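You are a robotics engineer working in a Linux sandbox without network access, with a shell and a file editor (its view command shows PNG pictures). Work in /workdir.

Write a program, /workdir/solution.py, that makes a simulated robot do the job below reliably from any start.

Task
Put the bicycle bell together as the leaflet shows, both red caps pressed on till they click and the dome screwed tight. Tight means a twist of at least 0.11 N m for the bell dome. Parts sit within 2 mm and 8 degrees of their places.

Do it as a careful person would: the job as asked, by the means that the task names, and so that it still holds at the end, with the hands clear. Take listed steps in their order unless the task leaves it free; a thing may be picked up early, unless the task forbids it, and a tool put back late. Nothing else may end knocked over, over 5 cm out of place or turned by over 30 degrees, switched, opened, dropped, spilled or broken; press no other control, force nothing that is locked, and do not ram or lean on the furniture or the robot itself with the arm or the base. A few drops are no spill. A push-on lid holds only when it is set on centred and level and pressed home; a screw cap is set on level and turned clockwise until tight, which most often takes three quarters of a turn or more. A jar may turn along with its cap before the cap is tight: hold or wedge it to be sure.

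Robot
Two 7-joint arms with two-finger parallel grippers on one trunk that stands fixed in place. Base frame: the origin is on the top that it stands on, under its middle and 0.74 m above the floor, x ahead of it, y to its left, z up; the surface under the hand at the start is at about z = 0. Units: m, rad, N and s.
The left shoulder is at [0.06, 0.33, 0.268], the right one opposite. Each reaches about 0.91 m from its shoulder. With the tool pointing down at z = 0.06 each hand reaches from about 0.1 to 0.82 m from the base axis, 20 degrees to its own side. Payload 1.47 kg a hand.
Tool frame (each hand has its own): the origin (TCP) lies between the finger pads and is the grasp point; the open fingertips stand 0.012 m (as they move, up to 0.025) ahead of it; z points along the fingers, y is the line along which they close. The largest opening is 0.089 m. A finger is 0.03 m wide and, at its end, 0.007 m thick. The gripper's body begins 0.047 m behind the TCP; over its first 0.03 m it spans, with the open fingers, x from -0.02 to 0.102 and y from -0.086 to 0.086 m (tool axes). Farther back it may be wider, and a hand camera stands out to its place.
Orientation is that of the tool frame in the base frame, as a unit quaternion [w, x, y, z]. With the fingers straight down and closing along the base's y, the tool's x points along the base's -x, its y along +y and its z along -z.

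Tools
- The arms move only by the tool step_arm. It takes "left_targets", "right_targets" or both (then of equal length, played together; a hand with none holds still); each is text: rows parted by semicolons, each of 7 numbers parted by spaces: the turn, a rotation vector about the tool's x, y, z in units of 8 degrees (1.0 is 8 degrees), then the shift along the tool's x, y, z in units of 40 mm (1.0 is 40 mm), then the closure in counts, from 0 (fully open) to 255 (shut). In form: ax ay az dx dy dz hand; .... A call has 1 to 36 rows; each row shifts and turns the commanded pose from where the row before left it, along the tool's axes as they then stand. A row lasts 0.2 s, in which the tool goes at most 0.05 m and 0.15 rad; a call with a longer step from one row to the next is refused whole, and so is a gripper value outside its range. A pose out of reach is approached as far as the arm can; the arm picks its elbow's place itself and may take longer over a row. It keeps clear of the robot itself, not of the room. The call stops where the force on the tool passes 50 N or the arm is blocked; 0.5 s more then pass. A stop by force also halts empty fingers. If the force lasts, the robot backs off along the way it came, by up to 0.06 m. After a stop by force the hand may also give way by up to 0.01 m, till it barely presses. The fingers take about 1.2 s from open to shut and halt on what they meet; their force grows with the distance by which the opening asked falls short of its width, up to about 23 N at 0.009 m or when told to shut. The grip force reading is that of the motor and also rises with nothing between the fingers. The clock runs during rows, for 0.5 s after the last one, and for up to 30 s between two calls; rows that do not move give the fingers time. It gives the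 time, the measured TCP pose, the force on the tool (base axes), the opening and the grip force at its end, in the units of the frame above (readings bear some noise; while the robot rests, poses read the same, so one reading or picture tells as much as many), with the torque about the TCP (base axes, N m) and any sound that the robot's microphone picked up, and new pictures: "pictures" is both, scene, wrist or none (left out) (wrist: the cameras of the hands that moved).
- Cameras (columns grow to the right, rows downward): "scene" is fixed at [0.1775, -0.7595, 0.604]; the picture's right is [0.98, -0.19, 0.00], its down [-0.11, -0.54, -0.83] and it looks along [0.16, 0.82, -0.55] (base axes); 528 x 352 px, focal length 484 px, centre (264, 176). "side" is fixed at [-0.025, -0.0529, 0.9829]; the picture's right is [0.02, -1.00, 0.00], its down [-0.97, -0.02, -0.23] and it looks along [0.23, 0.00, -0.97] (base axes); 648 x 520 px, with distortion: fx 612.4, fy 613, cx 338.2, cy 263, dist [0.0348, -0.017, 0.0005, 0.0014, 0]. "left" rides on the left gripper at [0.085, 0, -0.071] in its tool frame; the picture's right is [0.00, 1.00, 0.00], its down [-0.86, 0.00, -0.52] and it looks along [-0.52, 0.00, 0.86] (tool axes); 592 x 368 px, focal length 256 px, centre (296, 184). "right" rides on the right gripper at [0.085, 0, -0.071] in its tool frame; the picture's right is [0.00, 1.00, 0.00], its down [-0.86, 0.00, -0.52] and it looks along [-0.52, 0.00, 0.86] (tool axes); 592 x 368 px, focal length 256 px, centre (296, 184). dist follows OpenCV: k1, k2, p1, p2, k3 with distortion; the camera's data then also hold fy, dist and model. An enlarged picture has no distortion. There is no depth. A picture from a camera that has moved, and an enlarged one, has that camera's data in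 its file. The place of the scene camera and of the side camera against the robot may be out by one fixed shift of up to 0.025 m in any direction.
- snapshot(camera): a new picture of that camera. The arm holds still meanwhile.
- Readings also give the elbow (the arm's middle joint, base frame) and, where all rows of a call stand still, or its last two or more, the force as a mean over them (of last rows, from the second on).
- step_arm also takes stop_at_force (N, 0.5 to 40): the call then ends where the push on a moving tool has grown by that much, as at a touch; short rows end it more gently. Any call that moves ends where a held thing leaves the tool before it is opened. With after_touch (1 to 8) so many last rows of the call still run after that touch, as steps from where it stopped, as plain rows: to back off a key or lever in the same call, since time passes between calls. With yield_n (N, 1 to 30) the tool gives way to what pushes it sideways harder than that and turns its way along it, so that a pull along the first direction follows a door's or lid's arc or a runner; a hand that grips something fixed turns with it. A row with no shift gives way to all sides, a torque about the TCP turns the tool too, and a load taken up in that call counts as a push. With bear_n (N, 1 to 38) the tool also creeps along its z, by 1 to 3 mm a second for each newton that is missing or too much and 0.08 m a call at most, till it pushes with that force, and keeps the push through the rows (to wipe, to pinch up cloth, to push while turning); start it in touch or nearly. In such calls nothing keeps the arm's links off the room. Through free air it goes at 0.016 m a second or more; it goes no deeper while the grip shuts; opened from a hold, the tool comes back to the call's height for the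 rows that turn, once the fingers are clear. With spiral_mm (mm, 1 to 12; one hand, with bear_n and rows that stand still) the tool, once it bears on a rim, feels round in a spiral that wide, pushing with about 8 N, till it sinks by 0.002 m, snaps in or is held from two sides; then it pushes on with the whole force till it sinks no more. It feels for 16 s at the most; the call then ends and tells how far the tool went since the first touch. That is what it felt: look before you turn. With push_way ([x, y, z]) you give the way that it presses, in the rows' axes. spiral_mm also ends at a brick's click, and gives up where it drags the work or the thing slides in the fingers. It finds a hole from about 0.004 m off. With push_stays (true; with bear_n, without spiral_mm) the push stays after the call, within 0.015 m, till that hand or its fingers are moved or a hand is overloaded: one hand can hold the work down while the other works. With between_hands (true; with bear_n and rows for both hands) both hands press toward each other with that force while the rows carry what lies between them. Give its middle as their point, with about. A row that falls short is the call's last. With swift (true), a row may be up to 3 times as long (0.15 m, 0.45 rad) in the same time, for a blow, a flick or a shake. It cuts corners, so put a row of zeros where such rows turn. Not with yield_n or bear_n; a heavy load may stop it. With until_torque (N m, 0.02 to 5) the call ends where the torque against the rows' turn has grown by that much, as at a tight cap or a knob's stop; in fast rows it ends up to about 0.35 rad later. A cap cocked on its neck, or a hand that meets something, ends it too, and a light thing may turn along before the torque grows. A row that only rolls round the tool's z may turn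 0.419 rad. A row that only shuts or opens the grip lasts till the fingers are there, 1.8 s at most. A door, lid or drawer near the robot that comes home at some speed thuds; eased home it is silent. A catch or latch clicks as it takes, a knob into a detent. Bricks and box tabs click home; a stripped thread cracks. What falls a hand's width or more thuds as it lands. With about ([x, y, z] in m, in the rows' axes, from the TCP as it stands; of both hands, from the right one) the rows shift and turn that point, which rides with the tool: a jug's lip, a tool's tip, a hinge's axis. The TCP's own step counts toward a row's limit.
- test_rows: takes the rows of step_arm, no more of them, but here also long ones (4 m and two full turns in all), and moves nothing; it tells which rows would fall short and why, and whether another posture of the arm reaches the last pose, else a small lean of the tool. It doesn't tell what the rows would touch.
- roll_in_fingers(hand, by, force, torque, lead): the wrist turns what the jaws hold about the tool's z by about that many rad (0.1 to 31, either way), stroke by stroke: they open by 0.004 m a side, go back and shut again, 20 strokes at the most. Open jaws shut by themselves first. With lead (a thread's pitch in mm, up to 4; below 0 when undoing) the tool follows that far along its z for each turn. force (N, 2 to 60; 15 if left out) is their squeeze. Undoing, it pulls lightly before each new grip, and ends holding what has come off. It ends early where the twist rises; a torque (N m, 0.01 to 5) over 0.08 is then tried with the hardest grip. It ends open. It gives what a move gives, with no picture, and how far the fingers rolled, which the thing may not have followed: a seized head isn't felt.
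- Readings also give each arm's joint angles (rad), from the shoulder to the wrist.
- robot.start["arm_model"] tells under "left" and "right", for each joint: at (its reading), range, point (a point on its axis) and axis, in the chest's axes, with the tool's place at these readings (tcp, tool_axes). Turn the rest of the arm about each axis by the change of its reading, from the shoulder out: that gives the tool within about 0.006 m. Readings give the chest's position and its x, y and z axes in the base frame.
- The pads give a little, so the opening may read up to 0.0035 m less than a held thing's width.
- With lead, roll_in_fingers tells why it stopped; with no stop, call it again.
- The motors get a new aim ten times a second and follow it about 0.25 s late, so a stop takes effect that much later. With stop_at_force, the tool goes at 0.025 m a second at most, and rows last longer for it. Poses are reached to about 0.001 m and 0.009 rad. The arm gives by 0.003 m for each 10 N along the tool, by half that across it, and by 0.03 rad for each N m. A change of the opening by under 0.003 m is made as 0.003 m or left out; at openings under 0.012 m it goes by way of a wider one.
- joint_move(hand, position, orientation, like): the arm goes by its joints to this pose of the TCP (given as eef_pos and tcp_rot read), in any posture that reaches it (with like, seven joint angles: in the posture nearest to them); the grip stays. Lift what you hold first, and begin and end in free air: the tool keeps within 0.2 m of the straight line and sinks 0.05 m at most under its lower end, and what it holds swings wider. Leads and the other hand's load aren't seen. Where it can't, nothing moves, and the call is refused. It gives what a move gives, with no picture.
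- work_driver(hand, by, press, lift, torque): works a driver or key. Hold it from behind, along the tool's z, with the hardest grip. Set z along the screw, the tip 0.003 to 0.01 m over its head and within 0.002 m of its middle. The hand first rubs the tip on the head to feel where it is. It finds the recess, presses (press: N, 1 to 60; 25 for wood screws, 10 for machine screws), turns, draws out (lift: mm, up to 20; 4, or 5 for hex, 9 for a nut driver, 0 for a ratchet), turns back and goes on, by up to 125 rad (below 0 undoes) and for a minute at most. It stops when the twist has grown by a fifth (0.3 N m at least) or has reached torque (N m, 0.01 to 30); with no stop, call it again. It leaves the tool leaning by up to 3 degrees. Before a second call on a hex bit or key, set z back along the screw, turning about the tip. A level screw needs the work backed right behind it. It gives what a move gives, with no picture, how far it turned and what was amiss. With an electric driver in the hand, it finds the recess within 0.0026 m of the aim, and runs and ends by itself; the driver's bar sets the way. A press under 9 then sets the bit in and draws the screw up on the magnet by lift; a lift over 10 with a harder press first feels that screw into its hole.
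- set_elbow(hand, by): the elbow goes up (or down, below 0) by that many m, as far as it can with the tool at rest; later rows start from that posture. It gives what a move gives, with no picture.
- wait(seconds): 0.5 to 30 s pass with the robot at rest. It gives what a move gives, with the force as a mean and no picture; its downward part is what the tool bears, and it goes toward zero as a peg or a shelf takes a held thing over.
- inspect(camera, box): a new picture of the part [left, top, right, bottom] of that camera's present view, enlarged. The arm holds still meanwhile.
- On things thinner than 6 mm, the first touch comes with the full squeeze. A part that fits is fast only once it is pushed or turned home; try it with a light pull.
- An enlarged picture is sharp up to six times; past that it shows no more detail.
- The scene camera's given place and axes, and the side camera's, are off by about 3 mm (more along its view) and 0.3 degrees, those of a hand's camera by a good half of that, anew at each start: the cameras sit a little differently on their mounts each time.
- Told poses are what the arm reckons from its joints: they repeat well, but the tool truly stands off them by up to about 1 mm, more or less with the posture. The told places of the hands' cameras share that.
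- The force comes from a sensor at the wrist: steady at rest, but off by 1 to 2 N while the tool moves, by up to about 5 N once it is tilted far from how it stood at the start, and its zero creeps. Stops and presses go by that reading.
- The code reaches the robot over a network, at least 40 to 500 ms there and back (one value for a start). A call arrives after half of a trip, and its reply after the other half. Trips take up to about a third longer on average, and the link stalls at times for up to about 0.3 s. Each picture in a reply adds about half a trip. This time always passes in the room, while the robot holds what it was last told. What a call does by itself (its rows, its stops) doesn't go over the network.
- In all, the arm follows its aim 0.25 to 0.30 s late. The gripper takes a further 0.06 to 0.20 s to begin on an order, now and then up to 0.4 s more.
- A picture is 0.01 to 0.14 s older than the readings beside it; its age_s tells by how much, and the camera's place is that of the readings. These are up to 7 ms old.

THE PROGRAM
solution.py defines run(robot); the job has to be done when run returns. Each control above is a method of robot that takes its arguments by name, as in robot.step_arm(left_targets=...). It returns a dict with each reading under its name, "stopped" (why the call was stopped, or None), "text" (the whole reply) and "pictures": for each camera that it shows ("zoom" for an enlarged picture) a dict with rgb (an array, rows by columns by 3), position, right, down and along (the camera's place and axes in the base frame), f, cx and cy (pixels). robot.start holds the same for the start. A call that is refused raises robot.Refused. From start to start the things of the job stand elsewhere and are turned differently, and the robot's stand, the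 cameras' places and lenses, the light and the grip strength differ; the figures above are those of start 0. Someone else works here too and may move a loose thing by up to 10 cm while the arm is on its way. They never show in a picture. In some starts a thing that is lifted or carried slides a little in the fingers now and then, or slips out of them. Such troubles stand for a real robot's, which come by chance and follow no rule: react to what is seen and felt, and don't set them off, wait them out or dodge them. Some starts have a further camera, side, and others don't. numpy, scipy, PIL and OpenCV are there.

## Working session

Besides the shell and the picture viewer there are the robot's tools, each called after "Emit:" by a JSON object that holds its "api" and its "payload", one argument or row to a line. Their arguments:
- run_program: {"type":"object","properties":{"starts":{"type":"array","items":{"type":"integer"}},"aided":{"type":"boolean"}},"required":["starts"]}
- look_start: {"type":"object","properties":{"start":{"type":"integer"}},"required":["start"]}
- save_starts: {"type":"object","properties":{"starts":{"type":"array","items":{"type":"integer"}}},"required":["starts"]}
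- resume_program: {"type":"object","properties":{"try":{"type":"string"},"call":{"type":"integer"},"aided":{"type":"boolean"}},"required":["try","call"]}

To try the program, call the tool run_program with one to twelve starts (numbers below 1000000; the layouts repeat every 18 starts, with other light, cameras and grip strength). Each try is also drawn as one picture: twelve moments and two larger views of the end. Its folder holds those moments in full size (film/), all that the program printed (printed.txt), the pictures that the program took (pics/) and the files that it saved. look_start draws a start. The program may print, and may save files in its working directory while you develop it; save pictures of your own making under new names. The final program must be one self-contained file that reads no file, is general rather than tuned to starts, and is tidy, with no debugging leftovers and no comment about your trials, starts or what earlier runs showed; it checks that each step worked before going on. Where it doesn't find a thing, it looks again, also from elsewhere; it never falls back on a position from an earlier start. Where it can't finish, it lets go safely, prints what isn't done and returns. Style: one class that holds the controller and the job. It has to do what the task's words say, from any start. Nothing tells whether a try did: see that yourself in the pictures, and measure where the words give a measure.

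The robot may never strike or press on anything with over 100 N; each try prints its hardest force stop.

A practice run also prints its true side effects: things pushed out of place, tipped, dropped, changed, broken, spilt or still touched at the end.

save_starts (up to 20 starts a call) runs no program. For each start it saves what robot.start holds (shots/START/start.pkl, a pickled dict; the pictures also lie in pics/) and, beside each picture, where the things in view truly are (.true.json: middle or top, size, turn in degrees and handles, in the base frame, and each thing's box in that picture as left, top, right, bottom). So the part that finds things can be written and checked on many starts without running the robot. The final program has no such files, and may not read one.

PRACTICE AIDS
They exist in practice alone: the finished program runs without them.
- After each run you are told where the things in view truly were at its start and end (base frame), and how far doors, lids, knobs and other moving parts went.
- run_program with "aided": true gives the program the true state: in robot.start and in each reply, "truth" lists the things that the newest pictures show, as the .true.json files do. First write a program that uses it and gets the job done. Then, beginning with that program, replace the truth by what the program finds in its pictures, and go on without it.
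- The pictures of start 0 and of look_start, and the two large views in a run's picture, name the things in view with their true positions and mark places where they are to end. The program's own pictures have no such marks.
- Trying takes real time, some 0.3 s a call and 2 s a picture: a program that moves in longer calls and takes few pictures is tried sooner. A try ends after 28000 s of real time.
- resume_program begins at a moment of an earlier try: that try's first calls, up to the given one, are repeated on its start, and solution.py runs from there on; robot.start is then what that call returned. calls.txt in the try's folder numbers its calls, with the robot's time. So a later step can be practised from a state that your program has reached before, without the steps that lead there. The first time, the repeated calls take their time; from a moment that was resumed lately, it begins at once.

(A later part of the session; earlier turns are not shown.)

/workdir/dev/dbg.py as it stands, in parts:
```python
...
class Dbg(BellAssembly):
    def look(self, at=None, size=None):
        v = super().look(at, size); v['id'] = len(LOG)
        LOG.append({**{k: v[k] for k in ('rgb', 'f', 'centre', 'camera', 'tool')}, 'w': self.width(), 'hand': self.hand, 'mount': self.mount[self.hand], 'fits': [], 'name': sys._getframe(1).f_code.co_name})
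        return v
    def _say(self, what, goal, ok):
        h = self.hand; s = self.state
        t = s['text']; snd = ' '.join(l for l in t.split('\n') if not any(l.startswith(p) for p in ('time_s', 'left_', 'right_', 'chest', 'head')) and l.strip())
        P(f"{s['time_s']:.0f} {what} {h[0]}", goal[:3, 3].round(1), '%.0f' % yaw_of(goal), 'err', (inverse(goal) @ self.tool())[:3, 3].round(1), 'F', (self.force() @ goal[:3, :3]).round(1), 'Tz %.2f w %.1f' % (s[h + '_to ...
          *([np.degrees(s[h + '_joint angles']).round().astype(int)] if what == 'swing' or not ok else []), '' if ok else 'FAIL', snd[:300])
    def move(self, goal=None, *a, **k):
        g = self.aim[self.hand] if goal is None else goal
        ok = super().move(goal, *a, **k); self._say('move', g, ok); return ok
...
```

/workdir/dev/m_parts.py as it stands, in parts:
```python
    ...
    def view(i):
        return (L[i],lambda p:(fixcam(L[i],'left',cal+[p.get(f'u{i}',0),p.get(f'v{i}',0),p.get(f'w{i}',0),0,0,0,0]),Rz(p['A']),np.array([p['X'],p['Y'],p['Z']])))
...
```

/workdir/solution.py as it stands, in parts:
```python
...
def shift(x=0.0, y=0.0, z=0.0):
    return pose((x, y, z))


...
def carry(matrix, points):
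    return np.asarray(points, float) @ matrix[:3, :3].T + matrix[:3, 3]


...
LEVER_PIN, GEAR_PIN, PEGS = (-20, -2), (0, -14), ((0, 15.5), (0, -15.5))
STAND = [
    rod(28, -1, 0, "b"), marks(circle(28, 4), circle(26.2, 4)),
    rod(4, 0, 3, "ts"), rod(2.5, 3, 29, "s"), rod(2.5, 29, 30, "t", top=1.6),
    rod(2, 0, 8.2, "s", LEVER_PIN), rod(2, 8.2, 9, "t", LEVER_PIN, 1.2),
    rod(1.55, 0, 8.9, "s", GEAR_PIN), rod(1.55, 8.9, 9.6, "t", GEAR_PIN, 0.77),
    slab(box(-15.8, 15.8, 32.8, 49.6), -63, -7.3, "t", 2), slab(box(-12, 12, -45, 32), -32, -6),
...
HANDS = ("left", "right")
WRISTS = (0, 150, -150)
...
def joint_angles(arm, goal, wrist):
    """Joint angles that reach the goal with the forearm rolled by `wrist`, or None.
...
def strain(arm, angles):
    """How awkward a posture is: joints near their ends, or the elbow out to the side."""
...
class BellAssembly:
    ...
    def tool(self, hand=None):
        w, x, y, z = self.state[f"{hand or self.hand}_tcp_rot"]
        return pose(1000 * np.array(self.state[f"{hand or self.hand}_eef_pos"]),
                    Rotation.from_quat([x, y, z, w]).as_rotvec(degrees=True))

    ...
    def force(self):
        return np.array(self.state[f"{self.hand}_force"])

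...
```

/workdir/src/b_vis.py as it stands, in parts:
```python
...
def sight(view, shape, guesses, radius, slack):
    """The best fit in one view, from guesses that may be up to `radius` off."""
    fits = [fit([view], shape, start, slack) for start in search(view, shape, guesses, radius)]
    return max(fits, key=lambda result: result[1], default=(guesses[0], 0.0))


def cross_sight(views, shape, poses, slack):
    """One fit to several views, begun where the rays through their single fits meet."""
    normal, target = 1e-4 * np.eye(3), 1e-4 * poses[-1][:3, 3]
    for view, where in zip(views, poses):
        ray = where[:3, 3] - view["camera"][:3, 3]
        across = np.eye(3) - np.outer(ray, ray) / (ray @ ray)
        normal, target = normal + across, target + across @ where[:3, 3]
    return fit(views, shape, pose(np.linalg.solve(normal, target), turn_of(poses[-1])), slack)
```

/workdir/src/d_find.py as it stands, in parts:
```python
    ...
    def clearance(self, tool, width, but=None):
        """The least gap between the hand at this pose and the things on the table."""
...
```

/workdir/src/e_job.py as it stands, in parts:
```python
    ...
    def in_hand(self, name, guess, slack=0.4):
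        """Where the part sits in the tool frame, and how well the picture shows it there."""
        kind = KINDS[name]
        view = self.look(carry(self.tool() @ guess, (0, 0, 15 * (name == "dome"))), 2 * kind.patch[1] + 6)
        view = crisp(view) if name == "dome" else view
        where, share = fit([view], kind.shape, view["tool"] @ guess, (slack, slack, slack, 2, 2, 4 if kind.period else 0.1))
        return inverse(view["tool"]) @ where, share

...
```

```bash
cd /workdir; cat src/d_find.py src/e_job.py dev/dbg.py dev/show.py dev/off.py dev/mk2.sh
```

```text
    # ------------------------------------------------------------------------------ finding

    def calibrate(self):
        """Finds how the camera truly sits on the hand from pictures of its own fingers."""
        for y in (0, 150, -150):
            side = 1 if self.hand == "left" else -1
            self.swing(hand_pose((340, side * (200 + y), 340), 0, 12))
            views = []
            for width in (60, 24):
                self.move(width=width)
                view = self.look(carry(self.tool(), (0, 0, 8)), 55)
                views.append({**view, "screens": [], "shape": fingers(self.width()),
                              "camera": self.told_mount[self.hand]})
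            start = search(views[1], views[1]["shape"], [FINGER_AXES], 6)[0]
            where, share = max((fit(views, None, FINGER_AXES, (2, 2, 2, 0.2, 0.2, 0.05), start @ shift(x=along),
                                    (12, 10, 8, 6, 4, 3, 2.5, 2.5)) for along in (-3, 0, 3)),
                               key=lambda result: result[1])
            if share > 0.55:
                self.mount[self.hand] = FINGER_AXES @ inverse(where) @ self.told_mount[self.hand]
                self.calibrated.add(self.hand)
                return
        raise RuntimeError(f"the {self.hand} camera does not show its fingers")

    def assembly(self):
        """The stand and the parts on it, as (shape, pose) pairs."""
        return [(shape, stand @ seat) for stand in self.known["stand"]
                for shape, seat in [(STAND, np.eye(4)), *self.fitted]]

    def identify(self, name, view, place, radius):
        """Fits a kind of thing, turned any way, near a place."""
        kind = KINDS[name]
        upright = shift(place[0], place[1], kind.rest)
        if name == "dome":
            leaning = [upright @ shift(z=6) @ spin(a) @ pose(turn=(14, 0, 0)) @ spin(-a) for a in range(0, 360, 45)]
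            return sight(crisp(view), DOME, [upright, *leaning], radius, (5, 5, 2, 4, 4, 0.1))
        guesses = [upright @ spin(angle) for angle in range(0, kind.period or 1, 6 if name == "gear" else 9)]
        return sight(view, kind.shape, guesses, radius, (5, 5, 1.5, 0.3, 0.3, 10 if kind.period else 0.1))

    def scan(self, y, wanted):
        """Looks over the table from one station and takes a close look at whatever may be wanted."""
        self.move(width=0)
        if not self.swing(hand_pose((340, y, 320), 0, 12)):
            return
        view = self.look()
        likeness = colours(view, np.median(np.float32(view["rgb"][60:230]).reshape(-1, 3), 0) + 4)
        self.paper = np.vstack([self.paper, paper_edge(view, likeness["paper"])])
        for name, count in wanted.items():
            kind, misses = KINDS[name], 0
            view["screens"] = [(fingers(0, 1), view["tool"] @ FINGER_AXES), *self.assembly()]
            for place in patches(view, likeness[name], 20, *kind.patch):
                if len(self.known[name]) >= count or misses >= 3:
                    break
                taken = any(np.linalg.norm(where[:2, 3] - place[:2]) < KINDS[other].patch[1] + 4
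                            for other in KINDS if other != "stand" for where in self.known[other])
                if taken or screened(view, [place])[0] or self.paper_gap(place[None]) < 0:
                    continue
                close = self.look(place + (0, 0, 25 * (name == "stand")), 2.6 * kind.patch[1] + 20)
                close["screens"] += self.assembly()
                where, share = self.identify(name, close, place, 12 + kind.patch[1] / 2)
                if share > 0.62:
                    self.known[name].append(where)
                else:
                    misses += 1

    def survey(self, wanted):
        """Goes from station to station until so many of each kind are known."""
        def missing():
            return {name: count for name, count in wanted.items() if len(self.known[name]) < count}

        self.use("left")
        for y in (200, -60, 330, -300):
            if not self.known["stand"]:
                self.scan(y, missing())
        for offset in (-120, 120, 0, -270, 270, -190, 190):
            if self.known["stand"] and missing():
                self.scan(self.known["stand"][0][1, 3] + offset, missing())

    def paper_gap(self, points):
        """How far the points stay in front of the leaflets, which lean away from the robot."""
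        beside = np.abs(points[:, 1:2] - self.paper[:, 1]) < 15
        return np.min(np.where(beside, self.paper[:, 0] + 0.4 * points[:, 2:] - points[:, :1], 999), initial=999)

    def clearance(self, tool, width, but=None):
        """The least gap between the hand at this pose and the things on the table."""
        posts = ROBOT_POSTS + [(*self.arms[hand]["point"][0, :2], 62, 330) for hand in HANDS]
        for stand in self.known["stand"]:
            posts += [(*carry(stand, (x, y, 0))[:2], radius, stand[2, 3] + top) for x, y, radius, top in STAND_POSTS]
        for name in set(KINDS) - {"stand"}:
            posts += [(*where[:2, 3], KINDS[name].patch[1] - 3, where[2, 3] + (30 if name == "dome" else 6))
                      for where in self.known[name] if where is not but]
        posts, points = np.array(posts), carry(tool, hand_cloud(width))
        gaps = np.maximum(np.linalg.norm(points[:, None, :2] - posts[:, :2], axis=2) - posts[:, 2],
                          points[:, 2:] - posts[:, 3])
        return min(gaps.min(), self.paper_gap(points))

    def hover(self, goal, wrist, target, size, lift, width):
        """Brings the hand to `lift` over the goal, with a steep view of the target on the way
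        and a slanting one there. Returns both views, or None if the hand was hindered."""
        high = max(95, 145 - goal[2, 3])
        for x, y in ((-70, 0), (-30, 60), (-30, -60), (0, 0)):
            first = goal @ shift(x, y, -high)
            if (strain(self.arms[self.hand], joint_angles(self.arms[self.hand], first, wrist)) < 4
                    and self.clearance(first, width) > 12):
                break
        if not (self.swing(shift(z=max(0, TRAVEL - first[2, 3])) @ first, wrist)
                and self.move(first, width=None if self.held else width)):
            return None
        views = [self.look(target, size)]
        if not (self.move(goal @ shift(z=-high)) and self.move(goal @ shift(z=-lift), 20)):
            return None
        return views + [self.look(target, size)]

    # ------------------------------------------------------------------------------ picking

    def plan(self, name, where, seat):
        """Chooses hand, wrist postures and grip for taking a part from `where` to its seat."""
        kind, options = KINDS[name], []
        stand = self.known["stand"][0]
        level = kind.tips + tip_reach(kind.width)
        outward = np.sign(seat[1, 3]) * {"gear": 9.5, "ring": 7, "cap": 7}.get(name, 0)
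        turns = range(0, 360, 36 if name == "gear" else kind.period or 30)
        for facing in (90, -90):
            grip = hand_pose((-18.3 * (name == "lever"), outward, level), facing)
            for turn in turns:
                take = where @ spin(turn) @ grip
                gap = self.clearance(take, kind.opening, but=where)
                for hand in HANDS if gap > 2 else ():
                    costs = []
                    for goal in (take, stand @ seat @ grip):
                        over = shift(z=max(0, TRAVEL - goal[2, 3])) @ goal
                        costs.append([sum(weight * strain(self.arms[hand], joint_angles(self.arms[hand], at, wrist))
                                          for at, weight in ((goal, 1), (over, 0.3))) for wrist in WRISTS])
                    for i, j in np.ndindex(len(WRISTS), len(WRISTS)):
                        cost = costs[0][i] + costs[1][j] + (i != j) + 0.3 * (hand != self.hand) + max(0, 20 - gap) / 5
                        options.append((cost, hand, WRISTS[i], WRISTS[j], turn, grip))
        return [option[1:] for option in sorted(options, key=lambda option: option[0]) if option[0] < np.inf]

    def in_hand(self, name, guess, slack=0.4):
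        """Where the part sits in the tool frame, and how well the picture shows it there."""
        kind = KINDS[name]
        view = self.look(carry(self.tool() @ guess, (0, 0, 15 * (name == "dome"))), 2 * kind.patch[1] + 6)
        view = crisp(view) if name == "dome" else view
        where, share = fit([view], kind.shape, view["tool"] @ guess, (slack, slack, slack, 2, 2, 4 if kind.period else 0.1))
        return inverse(view["tool"]) @ where, share

    def pick(self, name, seat):
        """Takes a part of this kind so that it can go onto the seat; returns the wrist posture for that."""
        kind = KINDS[name]
        for attempt in range(5):
            if not self.known[name]:
                self.survey({name: 1})
            if not self.known[name]:
                break
            where = self.known[name][0]
            plans = self.plan(name, where, seat)
            if not plans:
                raise RuntimeError(f"there is no room to grip the {name}")
            hand, wrist, seat_wrist, turn, grip = plans[0]
            self.use(hand)
            self.known[name].pop(0)
            centre = carry(where, (0, 0, 15 * (name == "dome")))
            views = self.hover(where @ spin(turn) @ grip, wrist, centre, 2 * kind.patch[1] + 14, 36, kind.opening)
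            if views is None:
                continue
            views = [crisp(view) if name == "dome" else view for view in views]
            slack = (5, 5, 2, *[4 if name == "dome" else 0.3] * 2, 10 if kind.period else 0.1)
            singles = [sight(view, kind.shape, [where], 8, slack)[0] for view in views]
            where, share = cross_sight(views, kind.shape, singles, slack)
            if share < 0.55:
                continue
            if tilt_of(where) < 4:
                where = shift(*where[:3, 3]) @ spin(yaw_of(where))
            take = where @ spin(turn) @ grip
            if not (self.move(take @ shift(z=-20), 10) and self.move(take, 3, stop_at_force=6)):
                self.move(self.aim[hand] @ shift(z=-40))
                continue
            self.move(width=0)
            held = inverse(self.tool()) @ where @ spin(turn)
            self.in_hand(name, held)
            self.move(take @ shift(z=-20), 3)
            held, share = self.in_hand(name, held)
            if abs(self.width() - kind.width) < 4 and share > 0.5:
                self.held = (name, held)
                return seat_wrist
            self.move(take, 3, stop_at_force=6)
            self.move(width=kind.opening)
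            self.move(self.aim[hand] @ shift(z=-40), 10)
        raise RuntimeError(f"the {name} could not be picked up")

    # ------------------------------------------------------------------------------ placing

    def locate_stand(self, views):
        """Measures the stand anew, and the rotor on it, as this hand sees them."""
        name, held = self.held
        for view in views:
            view["screens"] = [*view["screens"], (KINDS[name].shape, view["tool"] @ held), *self.assembly()[1:]]
        slack = (3, 3, 3, 0.1, 0.1, 1)
        singles = [sight(view, STAND, self.known["stand"], 5, slack)[0] for view in views]
        stand, share = cross_sight(views, STAND, singles, slack)
        self.known["stand"] = [stand]
        return stand, share

    def place(self, name, seat, wrist):
        kind = KINDS[name]
        stand = self.known["stand"][0]
        views = self.hover(stand @ seat @ inverse(self.held[1]), wrist, carry(stand, (0, 0, 8)), 70,
                           kind.entry + 22, kind.width)
        own = [view["screens"] for view in views]
        stand, share = self.locate_stand(views)
        if name in ("ring", "cap"):
            for view, screens in zip(views, own):
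                view["screens"] = [*screens, (kind.shape, view["tool"] @ self.held[1]),
                                   *[pair for pair in self.assembly() if pair[0] is not ROTOR]]
            rotor, share = fit(views, ROTOR, stand @ shift(z=19.5), (0.2, 0.2, 0.3, 0.5, 0.5, 5))
            seat = inverse(stand) @ rotor @ shift(z=-19.5) @ seat
        held, share = self.in_hand(name, self.held[1])
        goal = stand @ seat @ inverse(held)
        goal = hand_pose((0, 0, 0), yaw_of(goal))
        goal = shift(*((stand @ seat)[:3, 3] - (goal @ held)[:3, 3])) @ goal
        self.move(goal @ shift(z=-kind.entry - 2), 8)
        done = self.move(goal, 1, rest=2, stop_at_force=5)
        if name == "cap":
            self.move(self.aim[self.hand] @ shift(z=8), 0.5, stop_at_force=30)
        self.in_hand(name, held)
        self.move(width=kind.opening)
        self.held = None
        self.move(goal @ shift(z=-kind.entry - 22), 8)
        view = self.look(carry(stand @ seat, (0, 0, 0)), 50)
        view["screens"] += self.assembly()
        where, share = sight(view, kind.shape, [stand @ seat], 4, (0.3, 0.3, 3, 1, 1, 10 if kind.period else 0.1))
        print("SEATED", name, (inverse(stand @ seat) @ where)[:3, 3].round(2), turn_of(inverse(stand @ seat) @ where).round(1), round(share, 2))
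        self.fitted.append((kind.shape, seat))

    def run(self):
        for self.hand in ("right", "left"):
            self.rise(400)
            self.park()
        self.survey({"stand": 1, "dome": 1, "lever": 1, "gear": 1, "rotor": 1, "cap": 2, "ring": 2})
        steps = [("lever", shift(*LEVER_PIN, 7) @ spin(-10)), ("gear", shift(*GEAR_PIN, 9.5)), ("rotor", shift(z=19.5)),
                 *[("ring", shift(*peg, 17)) for peg in PEGS], *[("cap", shift(*peg, 24)) for peg in PEGS]]
        for name, seat in steps:
            self.place(name, seat, self.pick(name, seat))
        self.park()


# ======================= development only
import pickle, os, sys, traceback, time
np.set_printoptions(precision=2, suppress=True, linewidth=200)
LOG = []; DEPTH = [0]; BOT = [None]; _out = open('trace.txt', 'w')
def P(*a): print(*a, file=_out, flush=True)
def vec(T): return np.r_[T[:3, 3], turn_of(T)]
def _name(shape):
    return next((k for k, v in KINDS.items() if v.shape is shape), 'fingers' if shape is None else 'other')
def _wrapfit(f, multi):
    def g(views, shape, *a, **k):
        DEPTH[0] += 1
        try: r = f(views, shape, *a, **k)
        finally: DEPTH[0] -= 1
        if DEPTH[0] == 0:
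            vs = views if multi else [views]
            guess = a[0] if f.__name__ == 'fit' else a[0][-1 if multi else 0]
            P(f'   {f.__name__} {_name(shape)} v{[v["id"] for v in vs]} at', r[0][:3, 3], 'yaw %.1f tilt %.1f q %.2f' % (yaw_of(r[0]), tilt_of(r[0]), r[1]), 'd', vec(inverse(guess) @ r[0]))
            for v in vs:
                LOG[v['id']]['fits'].append((_name(shape), r[0], r[1], np.float32(trace(v, v.get('shape', shape), r[0])[1]), [(_name(s), T) for s, T in v['screens']]))
        return r
    return g
fit = _wrapfit(fit, True); sight = _wrapfit(sight, False); cross_sight = _wrapfit(cross_sight, True)
class Dbg(BellAssembly):
    def look(self, at=None, size=None):
        v = super().look(at, size); v['id'] = len(LOG)
        LOG.append({**{k: v[k] for k in ('rgb', 'f', 'centre', 'camera', 'tool')}, 'w': self.width(), 'hand': self.hand, 'mount': self.mount[self.hand], 'fits': [], 'name': sys._getframe(1).f_code.co_name})
        return v
    def _say(self, what, goal, ok):
        h = self.hand; s = self.state
        t = s['text']; snd = ' '.join(l for l in t.split('\n') if not any(l.startswith(p) for p in ('time_s', 'left_', 'right_', 'chest', 'head')) and l.strip())
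        P(f"{s['time_s']:.0f} {what} {h[0]}", goal[:3, 3].round(1), '%.0f' % yaw_of(goal), 'err', (inverse(goal) @ self.tool())[:3, 3].round(1), 'F', (self.force() @ goal[:3, :3]).round(1), 'Tz %.2f w %.1f' % (s[h + '_torque'][2], self.width()),
          *([np.degrees(s[h + '_joint angles']).round().astype(int)] if what == 'swing' or not ok else []), '' if ok else 'FAIL', snd[:300])
    def move(self, goal=None, *a, **k):
        g = self.aim[self.hand] if goal is None else goal
        ok = super().move(goal, *a, **k); self._say('move', g, ok); return ok
    def swing(self, goal, *a, **k):
        ok = super().swing(goal, *a, **k); self._say('swing', goal, ok); return ok
    def pick(self, name, *a):
        P('== pick', name); return super().pick(name, *a)
    def place(self, name, *a):
        P('== place', name, vec(self.held[1])); return super().place(name, *a)
def run(robot):
    try:
        Dbg(robot).run()
    except Exception:
        P(traceback.format_exc()); print(traceback.format_exc()[-600:])
    pickle.dump(LOG, open('log.pkl', 'wb'))
import sys,pickle,glob,cv2,numpy as np
from sheet import sheet
# show.py run start idx cols scale [raw]
a=sys.argv
p=sorted(glob.glob(f'/workdir/runs/{int(a[1]):03d}_start{a[2]}*/log.pkl'))[0];L=pickle.load(open(p,'rb'))
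idx=list(range(len(L)));idx=eval('idx['+a[3]+']') if ':' in a[3] else eval('['+a[3]+']')
O=[];N=[]
for i in idx:
    d=L[i];im=d['rgb'].copy();last={}
    for f in d['fits']: last[f[0]]=f
    if len(a)<7:
      for f,col in zip(last.values(),((0,255,0),(255,0,255),(0,255,255),(255,0,0))):
        for u in f[3]: cv2.circle(im,tuple(int(round((c-.5)*16)) for c in u),13,col,-1,cv2.LINE_AA,4)
    O.append(im);N.append(f"{i} {d['name']} "+' '.join(f'{k} {f[2]:.2f}' for k,f in last.items()))
sheet(O,N,int(a[4]),scale=float(a[5]))
import sys,pickle,glob,importlib,numpy as np,cv2
src=''.join(open(f).read() for f in sorted(glob.glob('/workdir/src/[a-y]_*.py')))
exec(compile(src,'src','exec'))
from sheet import sheet
np.set_printoptions(precision=2,suppress=True,linewidth=170)
def mk(d):
    d=dict(d);d['soft']=cv2.GaussianBlur(np.sqrt(np.float32(d['rgb'])+4),(0,0),1)
    d.setdefault('screens',[(fingers(d['w'],.3),d['tool']@FINGER_AXES)]);return d
def logs(run,start='*'): return [(p.split('/')[-2],pickle.load(open(p,'rb'))) for p in sorted(glob.glob(f'/workdir/runs/{int(run):03d}_start{start}/log.pkl'))]
def tr(n): return pickle.load(open(f'/workdir/runs/{n}/truth.pkl','rb'))
def draw(v,shape,T,im=None,col=(0,255,0)):
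    im=v['rgb'].copy() if im is None else im
    for u in trace(v,shape,T)[1]: cv2.circle(im,tuple(int(round((c-.5)*16)) for c in u),12,col,-1,cv2.LINE_AA,4)
    return im
def vec(T): return np.r_[T[:3,3],turn_of(T)]
#!/bin/bash
cd /workdir; cat src/[a-y]_*.py "$@" > solution.py
```

```bash
cd /workdir/dev; python3 show.py 13 0 56:64 3 0.8
```

```text
(no output)
```

View /workdir/v/a.png

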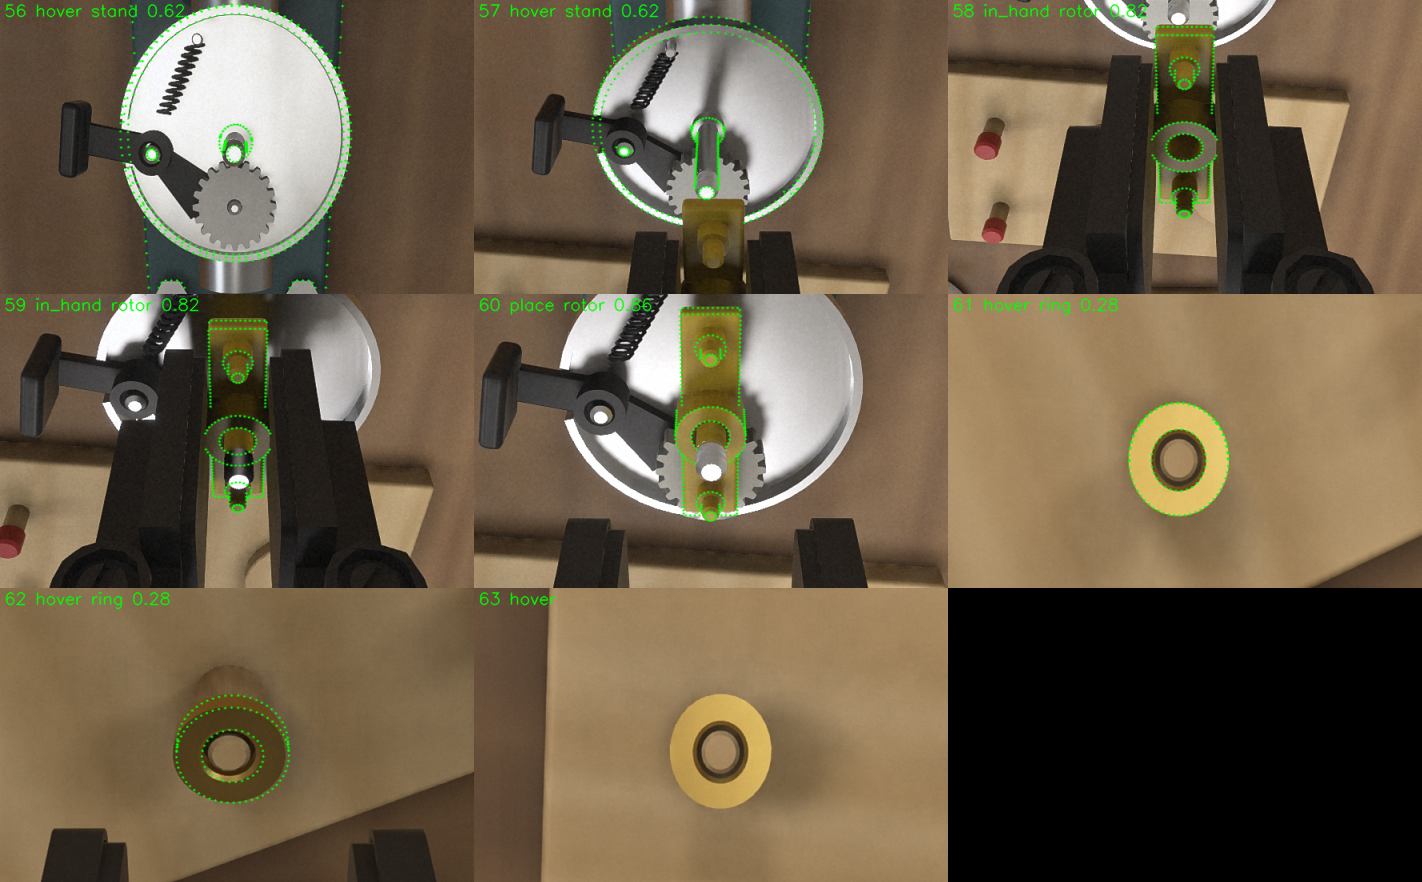

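```bash
cd /workdir; python3 - <<'E'
import re
p='src/b_vis.py';s=open(p).read()
i=s.index('def cross_sight')
s=s[:i]+'''def cross_sight(views, shape, guesses, radius, slack):
    """The fit in the second of two views, slid along its ray to where the first view's ray crosses."""
    (first, first_share), (where, share) = (sight(view, shape, guesses, radius, slack) for view in views)
    rays = np.array([fitted[:3, 3] - view["camera"][:3, 3] for fitted, view in zip((first, where), views)])
    rays /= np.linalg.norm(rays, axis=1)[:, None]
    gap = (first - where)[:3, 3]
    slides = np.linalg.solve(rays @ rays.T + 0.003 * np.eye(2), rays @ gap)
    if first_share < 0.5 or np.linalg.norm(gap - slides @ rays) > 1.5:
        return where, min(share, first_share, 0.4)
    return shift(*slides[1] * rays[1]) @ where, share


'''
open(p,'w').write(s)
p='src/e_job.py';s=open(p).read()
s=s.replace('''            singles = [sight(view, kind.shape, [where], 8, slack)[0] for view in views]
            where, share = cross_sight(views, kind.shape, singles, slack)
''','''            where, share = cross_sight(views, kind.shape, [where], 8, slack)
''')
s=s.replace('''        singles = [sight(view, STAND, self.known["stand"], 5, slack)[0] for view in views]
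        stand, share = cross_sight(views, STAND, singles, slack)
''','''        stand, share = cross_sight(views, STAND, self.known["stand"], 5, slack)
''')
s=s.replace('''                        costs.append([sum(weight * strain(self.arms[hand], joint_angles(self.arms[hand], at, wrist))
                                          for at, weight in ((goal, 1), (over, 0.3))) for wrist in WRISTS])''','''                        costs.append([self.effort(hand, goal, wrist) + 0.3 * self.effort(hand, over, wrist)
                                      for wrist in WRISTS])''')
s=s.replace('''    def plan(self''','''    def effort(self, hand, goal, wrist):
        """How awkward it is for a hand to get to the goal, also for coming near the other arm."""
        other = self.arms[HANDS[hand == "left"]]["point"][0, :2]
        room = min(np.linalg.norm(carry(goal, (x, 0, 0))[:2] - other) + x / 2 for x in (0, 100))
        return strain(self.arms[hand], joint_angles(self.arms[hand], goal, wrist)) + max(0, 240 - room) / 6

    def plan(self''')
s=s.replace('''        if name == "cap":
            self.move(self.aim[self.hand] @ shift(z=8), 0.5, stop_at_force=30)
''','''        if name == "cap":
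            self.in_hand(name, held)
            for _ in range(8):
                if not self.move(self.aim[self.hand] @ shift(z=1.5), 0.5, rest=2) or self.force()[2] > 32 or "click" in self.state["text"]:
                    break
        if name == "dome":
            self.in_hand(name, held)
            for _ in range(3):
                self.state = self.robot.roll_in_fingers(hand=self.hand, by=12, force=12, torque=0.15, lead=0.8)
                self.aim[self.hand] = self.tool()
                print(self.state["text"])
                self._say("roll", self.tool(), False)
                self.look(carry(stand, (0, 0, 20)), 90)
                if "twist" in self.state["text"]:
                    break
''')
s=s.replace('''*[("cap", shift(*peg, 24)) for peg in PEGS]]''','''*[("cap", shift(*peg, 24)) for peg in PEGS],
                 ("dome", shift(z=5))]''')
s=s.replace('''        turns = range(0, 360, 36 if name == "gear" else kind.period or 30)
        for facing in (90, -90):''','''        turns = range(0, 360, 36 if name == "gear" else kind.period or 30)
        for facing in (0, 180) if name == "dome" else (90, -90):''')
open(p,'w').write(s)
p='src/d_find.py';s=open(p).read()
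s=s.replace('''            if (strain(self.arms[self.hand], joint_angles(self.arms[self.hand], first, wrist)) < 4
                    and self.clearance(first, width) > 12):''','''            if self.effort(self.hand, first, wrist) < 4 and self.clearance(first, width) > 12:''')
open(p,'w').write(s)
p='dev/dbg.py';s=open(p).read()
s=s.replace("guess = a[0] if f.__name__ == 'fit' else a[0][-1 if multi else 0]","guess = a[0] if f.__name__ == 'fit' else a[0][0]")
s=s.replace("snd[:300])","re.sub(r'(left|right) joints allow.*?\\]', '', snd)[:400])").replace("import pickle,","import re, pickle,")
open(p,'w').write(s)
E
dev/mk2.sh dev/dbg.py; python3 -c "import ast;ast.parse(open('/workdir/solution.py').read())"
```

```text
(no output)
```

Emit:
{"api": "run_program", "payload": {
  "starts": [0,2]
}}

```text
start 0: the program ran to its end; ended at 266 s after 179 calls; force stops 0; side effects: none; picture: runs/014_start0/film.png
truly, at the start (base frame, m): thumb lever middle [0.3, 0.122, 0.027], turned -97.0 degrees; white gear middle [0.239, 0.132, 0.025], turned -97.0 degrees; yellow striker rotor middle [0.192, 0.138, 0.029], turned -97.0 degrees; brass striker ring middle [0.2, -0.179, 0.024], turned -95.0 degrees; brass striker ring middle [0.195, -0.231, 0.024], turned -95.0 degrees; red peg cap middle [0.154, -0.175, 0.024], turned -95.0 degrees; red peg cap middle [0.149, -0.227, 0.024], turned -95.0 degrees; bell dome middle [0.102, -0.016, 0.015], turned 172.0 degrees; rusty sprocket middle [0.293, -0.372, 0.026], turned -90.0 degrees; bell leaflet middle [0.499, -0.132, 0.133], turned -88.0 degrees; black sprocket middle [0.217, -0.336, 0.026], turned -90.0 degrees; red knurled ring middle [0.293, -0.452, 0.026], turned -90.0 degrees; gold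 sprocket middle [0.217, -0.412, 0.026], turned -90.0 degrees; sprocket board middle [0.255, -0.412, 0.014], turned -90.0 degrees; dome board middle [0.214, -0.207, 0.013], turned -95.0 degrees; gear board middle [0.251, 0.13, 0.014], turned -97.0 degrees
truly, at the end (base frame, m): thumb lever middle [0.212, -0.064, 0.079], turned -87.0 degrees; white gear middle [0.235, -0.074, 0.077], turned -177.0 degrees; yellow striker rotor middle [0.235, -0.06, 0.084], turned -91.0 degrees; brass striker ring middle [0.235, -0.043, 0.086], turned -7.0 degrees; brass striker ring middle [0.195, -0.231, 0.024], turned -95.0 degrees; red peg cap middle [0.154, -0.175, 0.024], turned -95.0 degrees; red peg cap middle [0.149, -0.227, 0.024], turned -95.0 degrees; bell dome middle [0.102, -0.016, 0.015], turned 172.0 degrees
SEATED lever [-0.56 -1.63  1.13] [ 2.5 -3.   1.7] 0.58
SEATED gear [-0.4   0.72  0.75] [ 0.  -0.   3.2] 0.78
SEATED rotor [ 0.06 -0.06 -0.19] [ 0.1  0.  -1.3] 0.84
SEATED ring [-0.2   0.6  -0.28] [-2.4 -0.1 -0. ] 0.9
Traceback (most recent call last):
  File "solution.py", line 922, in run
    Dbg(robot).run()
    ~~~~~~~~~~~~~~^^
  File "solution.py", line 875, in run
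    self.place(name, seat, self.pick(name, seat))
                           ~~~~~~~~~^^^^^^^^^^^^
  File "solution.py", line 917, in pick
    P('== pick', name); return super().pick(name, *a)
                               ~~~~~~~~~~~~^^^^^^^^^^
  File "solution.py", line 808, in pick
    raise RuntimeError(f"the {name} could not be picked up")
RuntimeError: the ring could not be picked up

start 2: the program ran to its end; ended at 470 s after 278 calls; force stops 0; side effects: none; picture: runs/014_start2/film.png
truly, at the start (base frame, m): thumb lever middle [0.232, 0.093, 0.027], turned -98.0 degrees; white gear middle [0.172, 0.104, 0.025], turned -98.0 degrees; yellow striker rotor middle [0.124, 0.111, 0.029], turned -98.0 degrees; brass striker ring middle [0.285, -0.182, 0.024], turned -87.0 degrees; brass striker ring middle [0.288, -0.234, 0.024], turned -87.0 degrees; red peg cap middle [0.239, -0.184, 0.024], turned -87.0 degrees; red peg cap middle [0.242, -0.236, 0.024], turned -87.0 degrees; bell dome middle [0.068, -0.106, 0.015], turned 142.0 degrees; bell leaflet middle [0.537, -0.085, 0.133], turned -81.0 degrees; rusty sprocket middle [0.293, -0.372, 0.026], turned -90.0 degrees; black sprocket middle [0.217, -0.336, 0.026], turned -90.0 degrees; red knurled ring middle [0.293, -0.452, 0.026], turned -90.0 degrees; gold sprocket middle [0.217, -0.412, 0.026], turned -90.0 degrees; dome board middle [0.302, -0.207, 0.013], turned -87.0 degrees; gear board middle [0.184, 0.102, 0.014], turned -98.0 degrees; sprocket board middle [0.255, -0.412, 0.014], turned -90.0 degrees
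truly, at the end (base frame, m): thumb lever middle [0.212, -0.064, 0.079], turned -91.0 degrees; white gear middle [0.235, -0.074, 0.077], turned -177.0 degrees; yellow striker rotor middle [0.235, -0.06, 0.084], turned -89.0 degrees; brass striker ring middle [0.234, -0.044, 0.087], turned -54.0 degrees; brass striker ring middle [0.236, -0.075, 0.087], turned -116.0 degrees; red peg cap middle [0.235, -0.044, 0.093], turned -82.0 degrees; red peg cap middle [0.235, -0.075, 0.093], turned 6.0 degrees; bell dome middle [0.235, -0.06, 0.094], turned 30.0 degrees
_mean force: [-0.14, 0.62, 0.01]
left_torque: [-0.08, -0.03, 0.0]
left_grip_width: 0.0179
left_gripper_force: 0.1
left_joint angles: [-0.159, -0.541, -0.005, 1.656, 0.0, 2.028, -0.166]
left_elbow: [-0.045, 0.314, 0.5461]
right_eef_pos: [0.2348, -0.0603, 0.1104]
right_tcp_rot: [-0.003, -0.276, 0.961, -0.001]
right_force: [0.0, -0.1, -0.4]
right_mean force: [-0.07, 0.16, -0.41]
right_torque: [0.01, 0.01, -0.01]
right_grip_width: 0.0706
right_gripper_force: 0.1
right_joint angles: [-1.035, -0.524, 1.74, 2.248, -2.471, -0.922, -0.276]
right_elbow: [0.0259, -0.1711, 0.517]
chest position: [0.0001, -0.0001, 0.268]
chest axes: [[1.0, 0.0, 0.0], [0.0, 1.0, 0.0], [0.0, 0.0, 1.0]]
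fingers rolled: 12.008
strokes: 6
time_s: 443.9
left_eef_pos: [0.3001, 0.3701, 0.5198]
left_tcp_rot: [0.002, 1.0, -0.001, 0.0]
left_force: [0.0, 0.6, -0.1]
left_mean force: [-0.01, 0.59, -0.11]
left_torque: [-0.07, -0.01, 0.0]
left_grip_width: 0.0179
left_gripper_force: 0.0
left_joint angles: [-0.159, -0.541, -0.005, 1.656, 0.0, 2.028, -0.166]
left_elbow: [-0.045, 0.314, 0.5461]
right_eef_pos: [0.235, -0.0604, 0.1094]
right_tcp_rot: [-0.007, -0.531, 0.848, 0.004]
right_force: [0.1, -0.1, -0.5]
right_mean force: [0.06, 0.01, -0.53]
right_torque: [0.01, 0.03, 0.0]
right_grip_width: 0.0706
right_gripper_force: 0.0
right_joint angles: [-1.066, -0.504, 1.777, 2.241, -2.487, -0.915, -0.824]
right_elbow: [0.032, -0.1728, 0.5189]
chest position: [0.0001, -0.0001, 0.268]
chest axes: [[1.0, 0.0, 0.0], [0.0, 1.0, 0.0], [0.0, 0.0, 1.0]]
fingers rolled: 12.008
strokes: 6
time_s: 458.5
left_eef_pos: [0.3001, 0.3701, 0.5198]
left_tcp_rot: [0.002, 1.0, -0.001, 0.0]
left_force: [0.0, 0.5, -0.1]
left_mean force: [-0.01, 0.58, -0.09]
left_torque: [-0.07, -0.01, 0.0]
left_grip_width: 0.0179
left_gripper_force: 0.1
left_joint angles: [-0.159, -0.541, -0.005, 1.656, 0.0, 2.028, -0.166]
left_elbow: [-0.045, 0.314, 0.5461]
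right_eef_pos: [0.2352, -0.0594, 0.1086]
right_tcp_rot: [-0.007, -0.551, 0.834, 0.001]
right_force: [0.3, 0.3, -0.3]
right_mean force: [0.14, 0.02, -0.29]
right_torque: [-0.05, 0.06, 0.0]
right_grip_width: 0.0698
right_gripper_force: 0.0
right_joint angles: [-1.065, -0.527, 1.768, 2.238, -2.47, -0.927, -0.887]
right_elbow: [0.0289, -0.1679, 0.5159]
chest position: [0.0001, -0.0001, 0.268]
chest axes: [[1.0, 0.0, 0.0], [0.0, 1.0, 0.0], [0.0, 0.0, 1.0]]
fingers rolled: 0.716
strokes: 2
stopped: the twist at the wrist rose to the torque asked for
SEATED dome [0.38 0.13 0.37] [ 0.  -0.9 -0. ] 0.62
```

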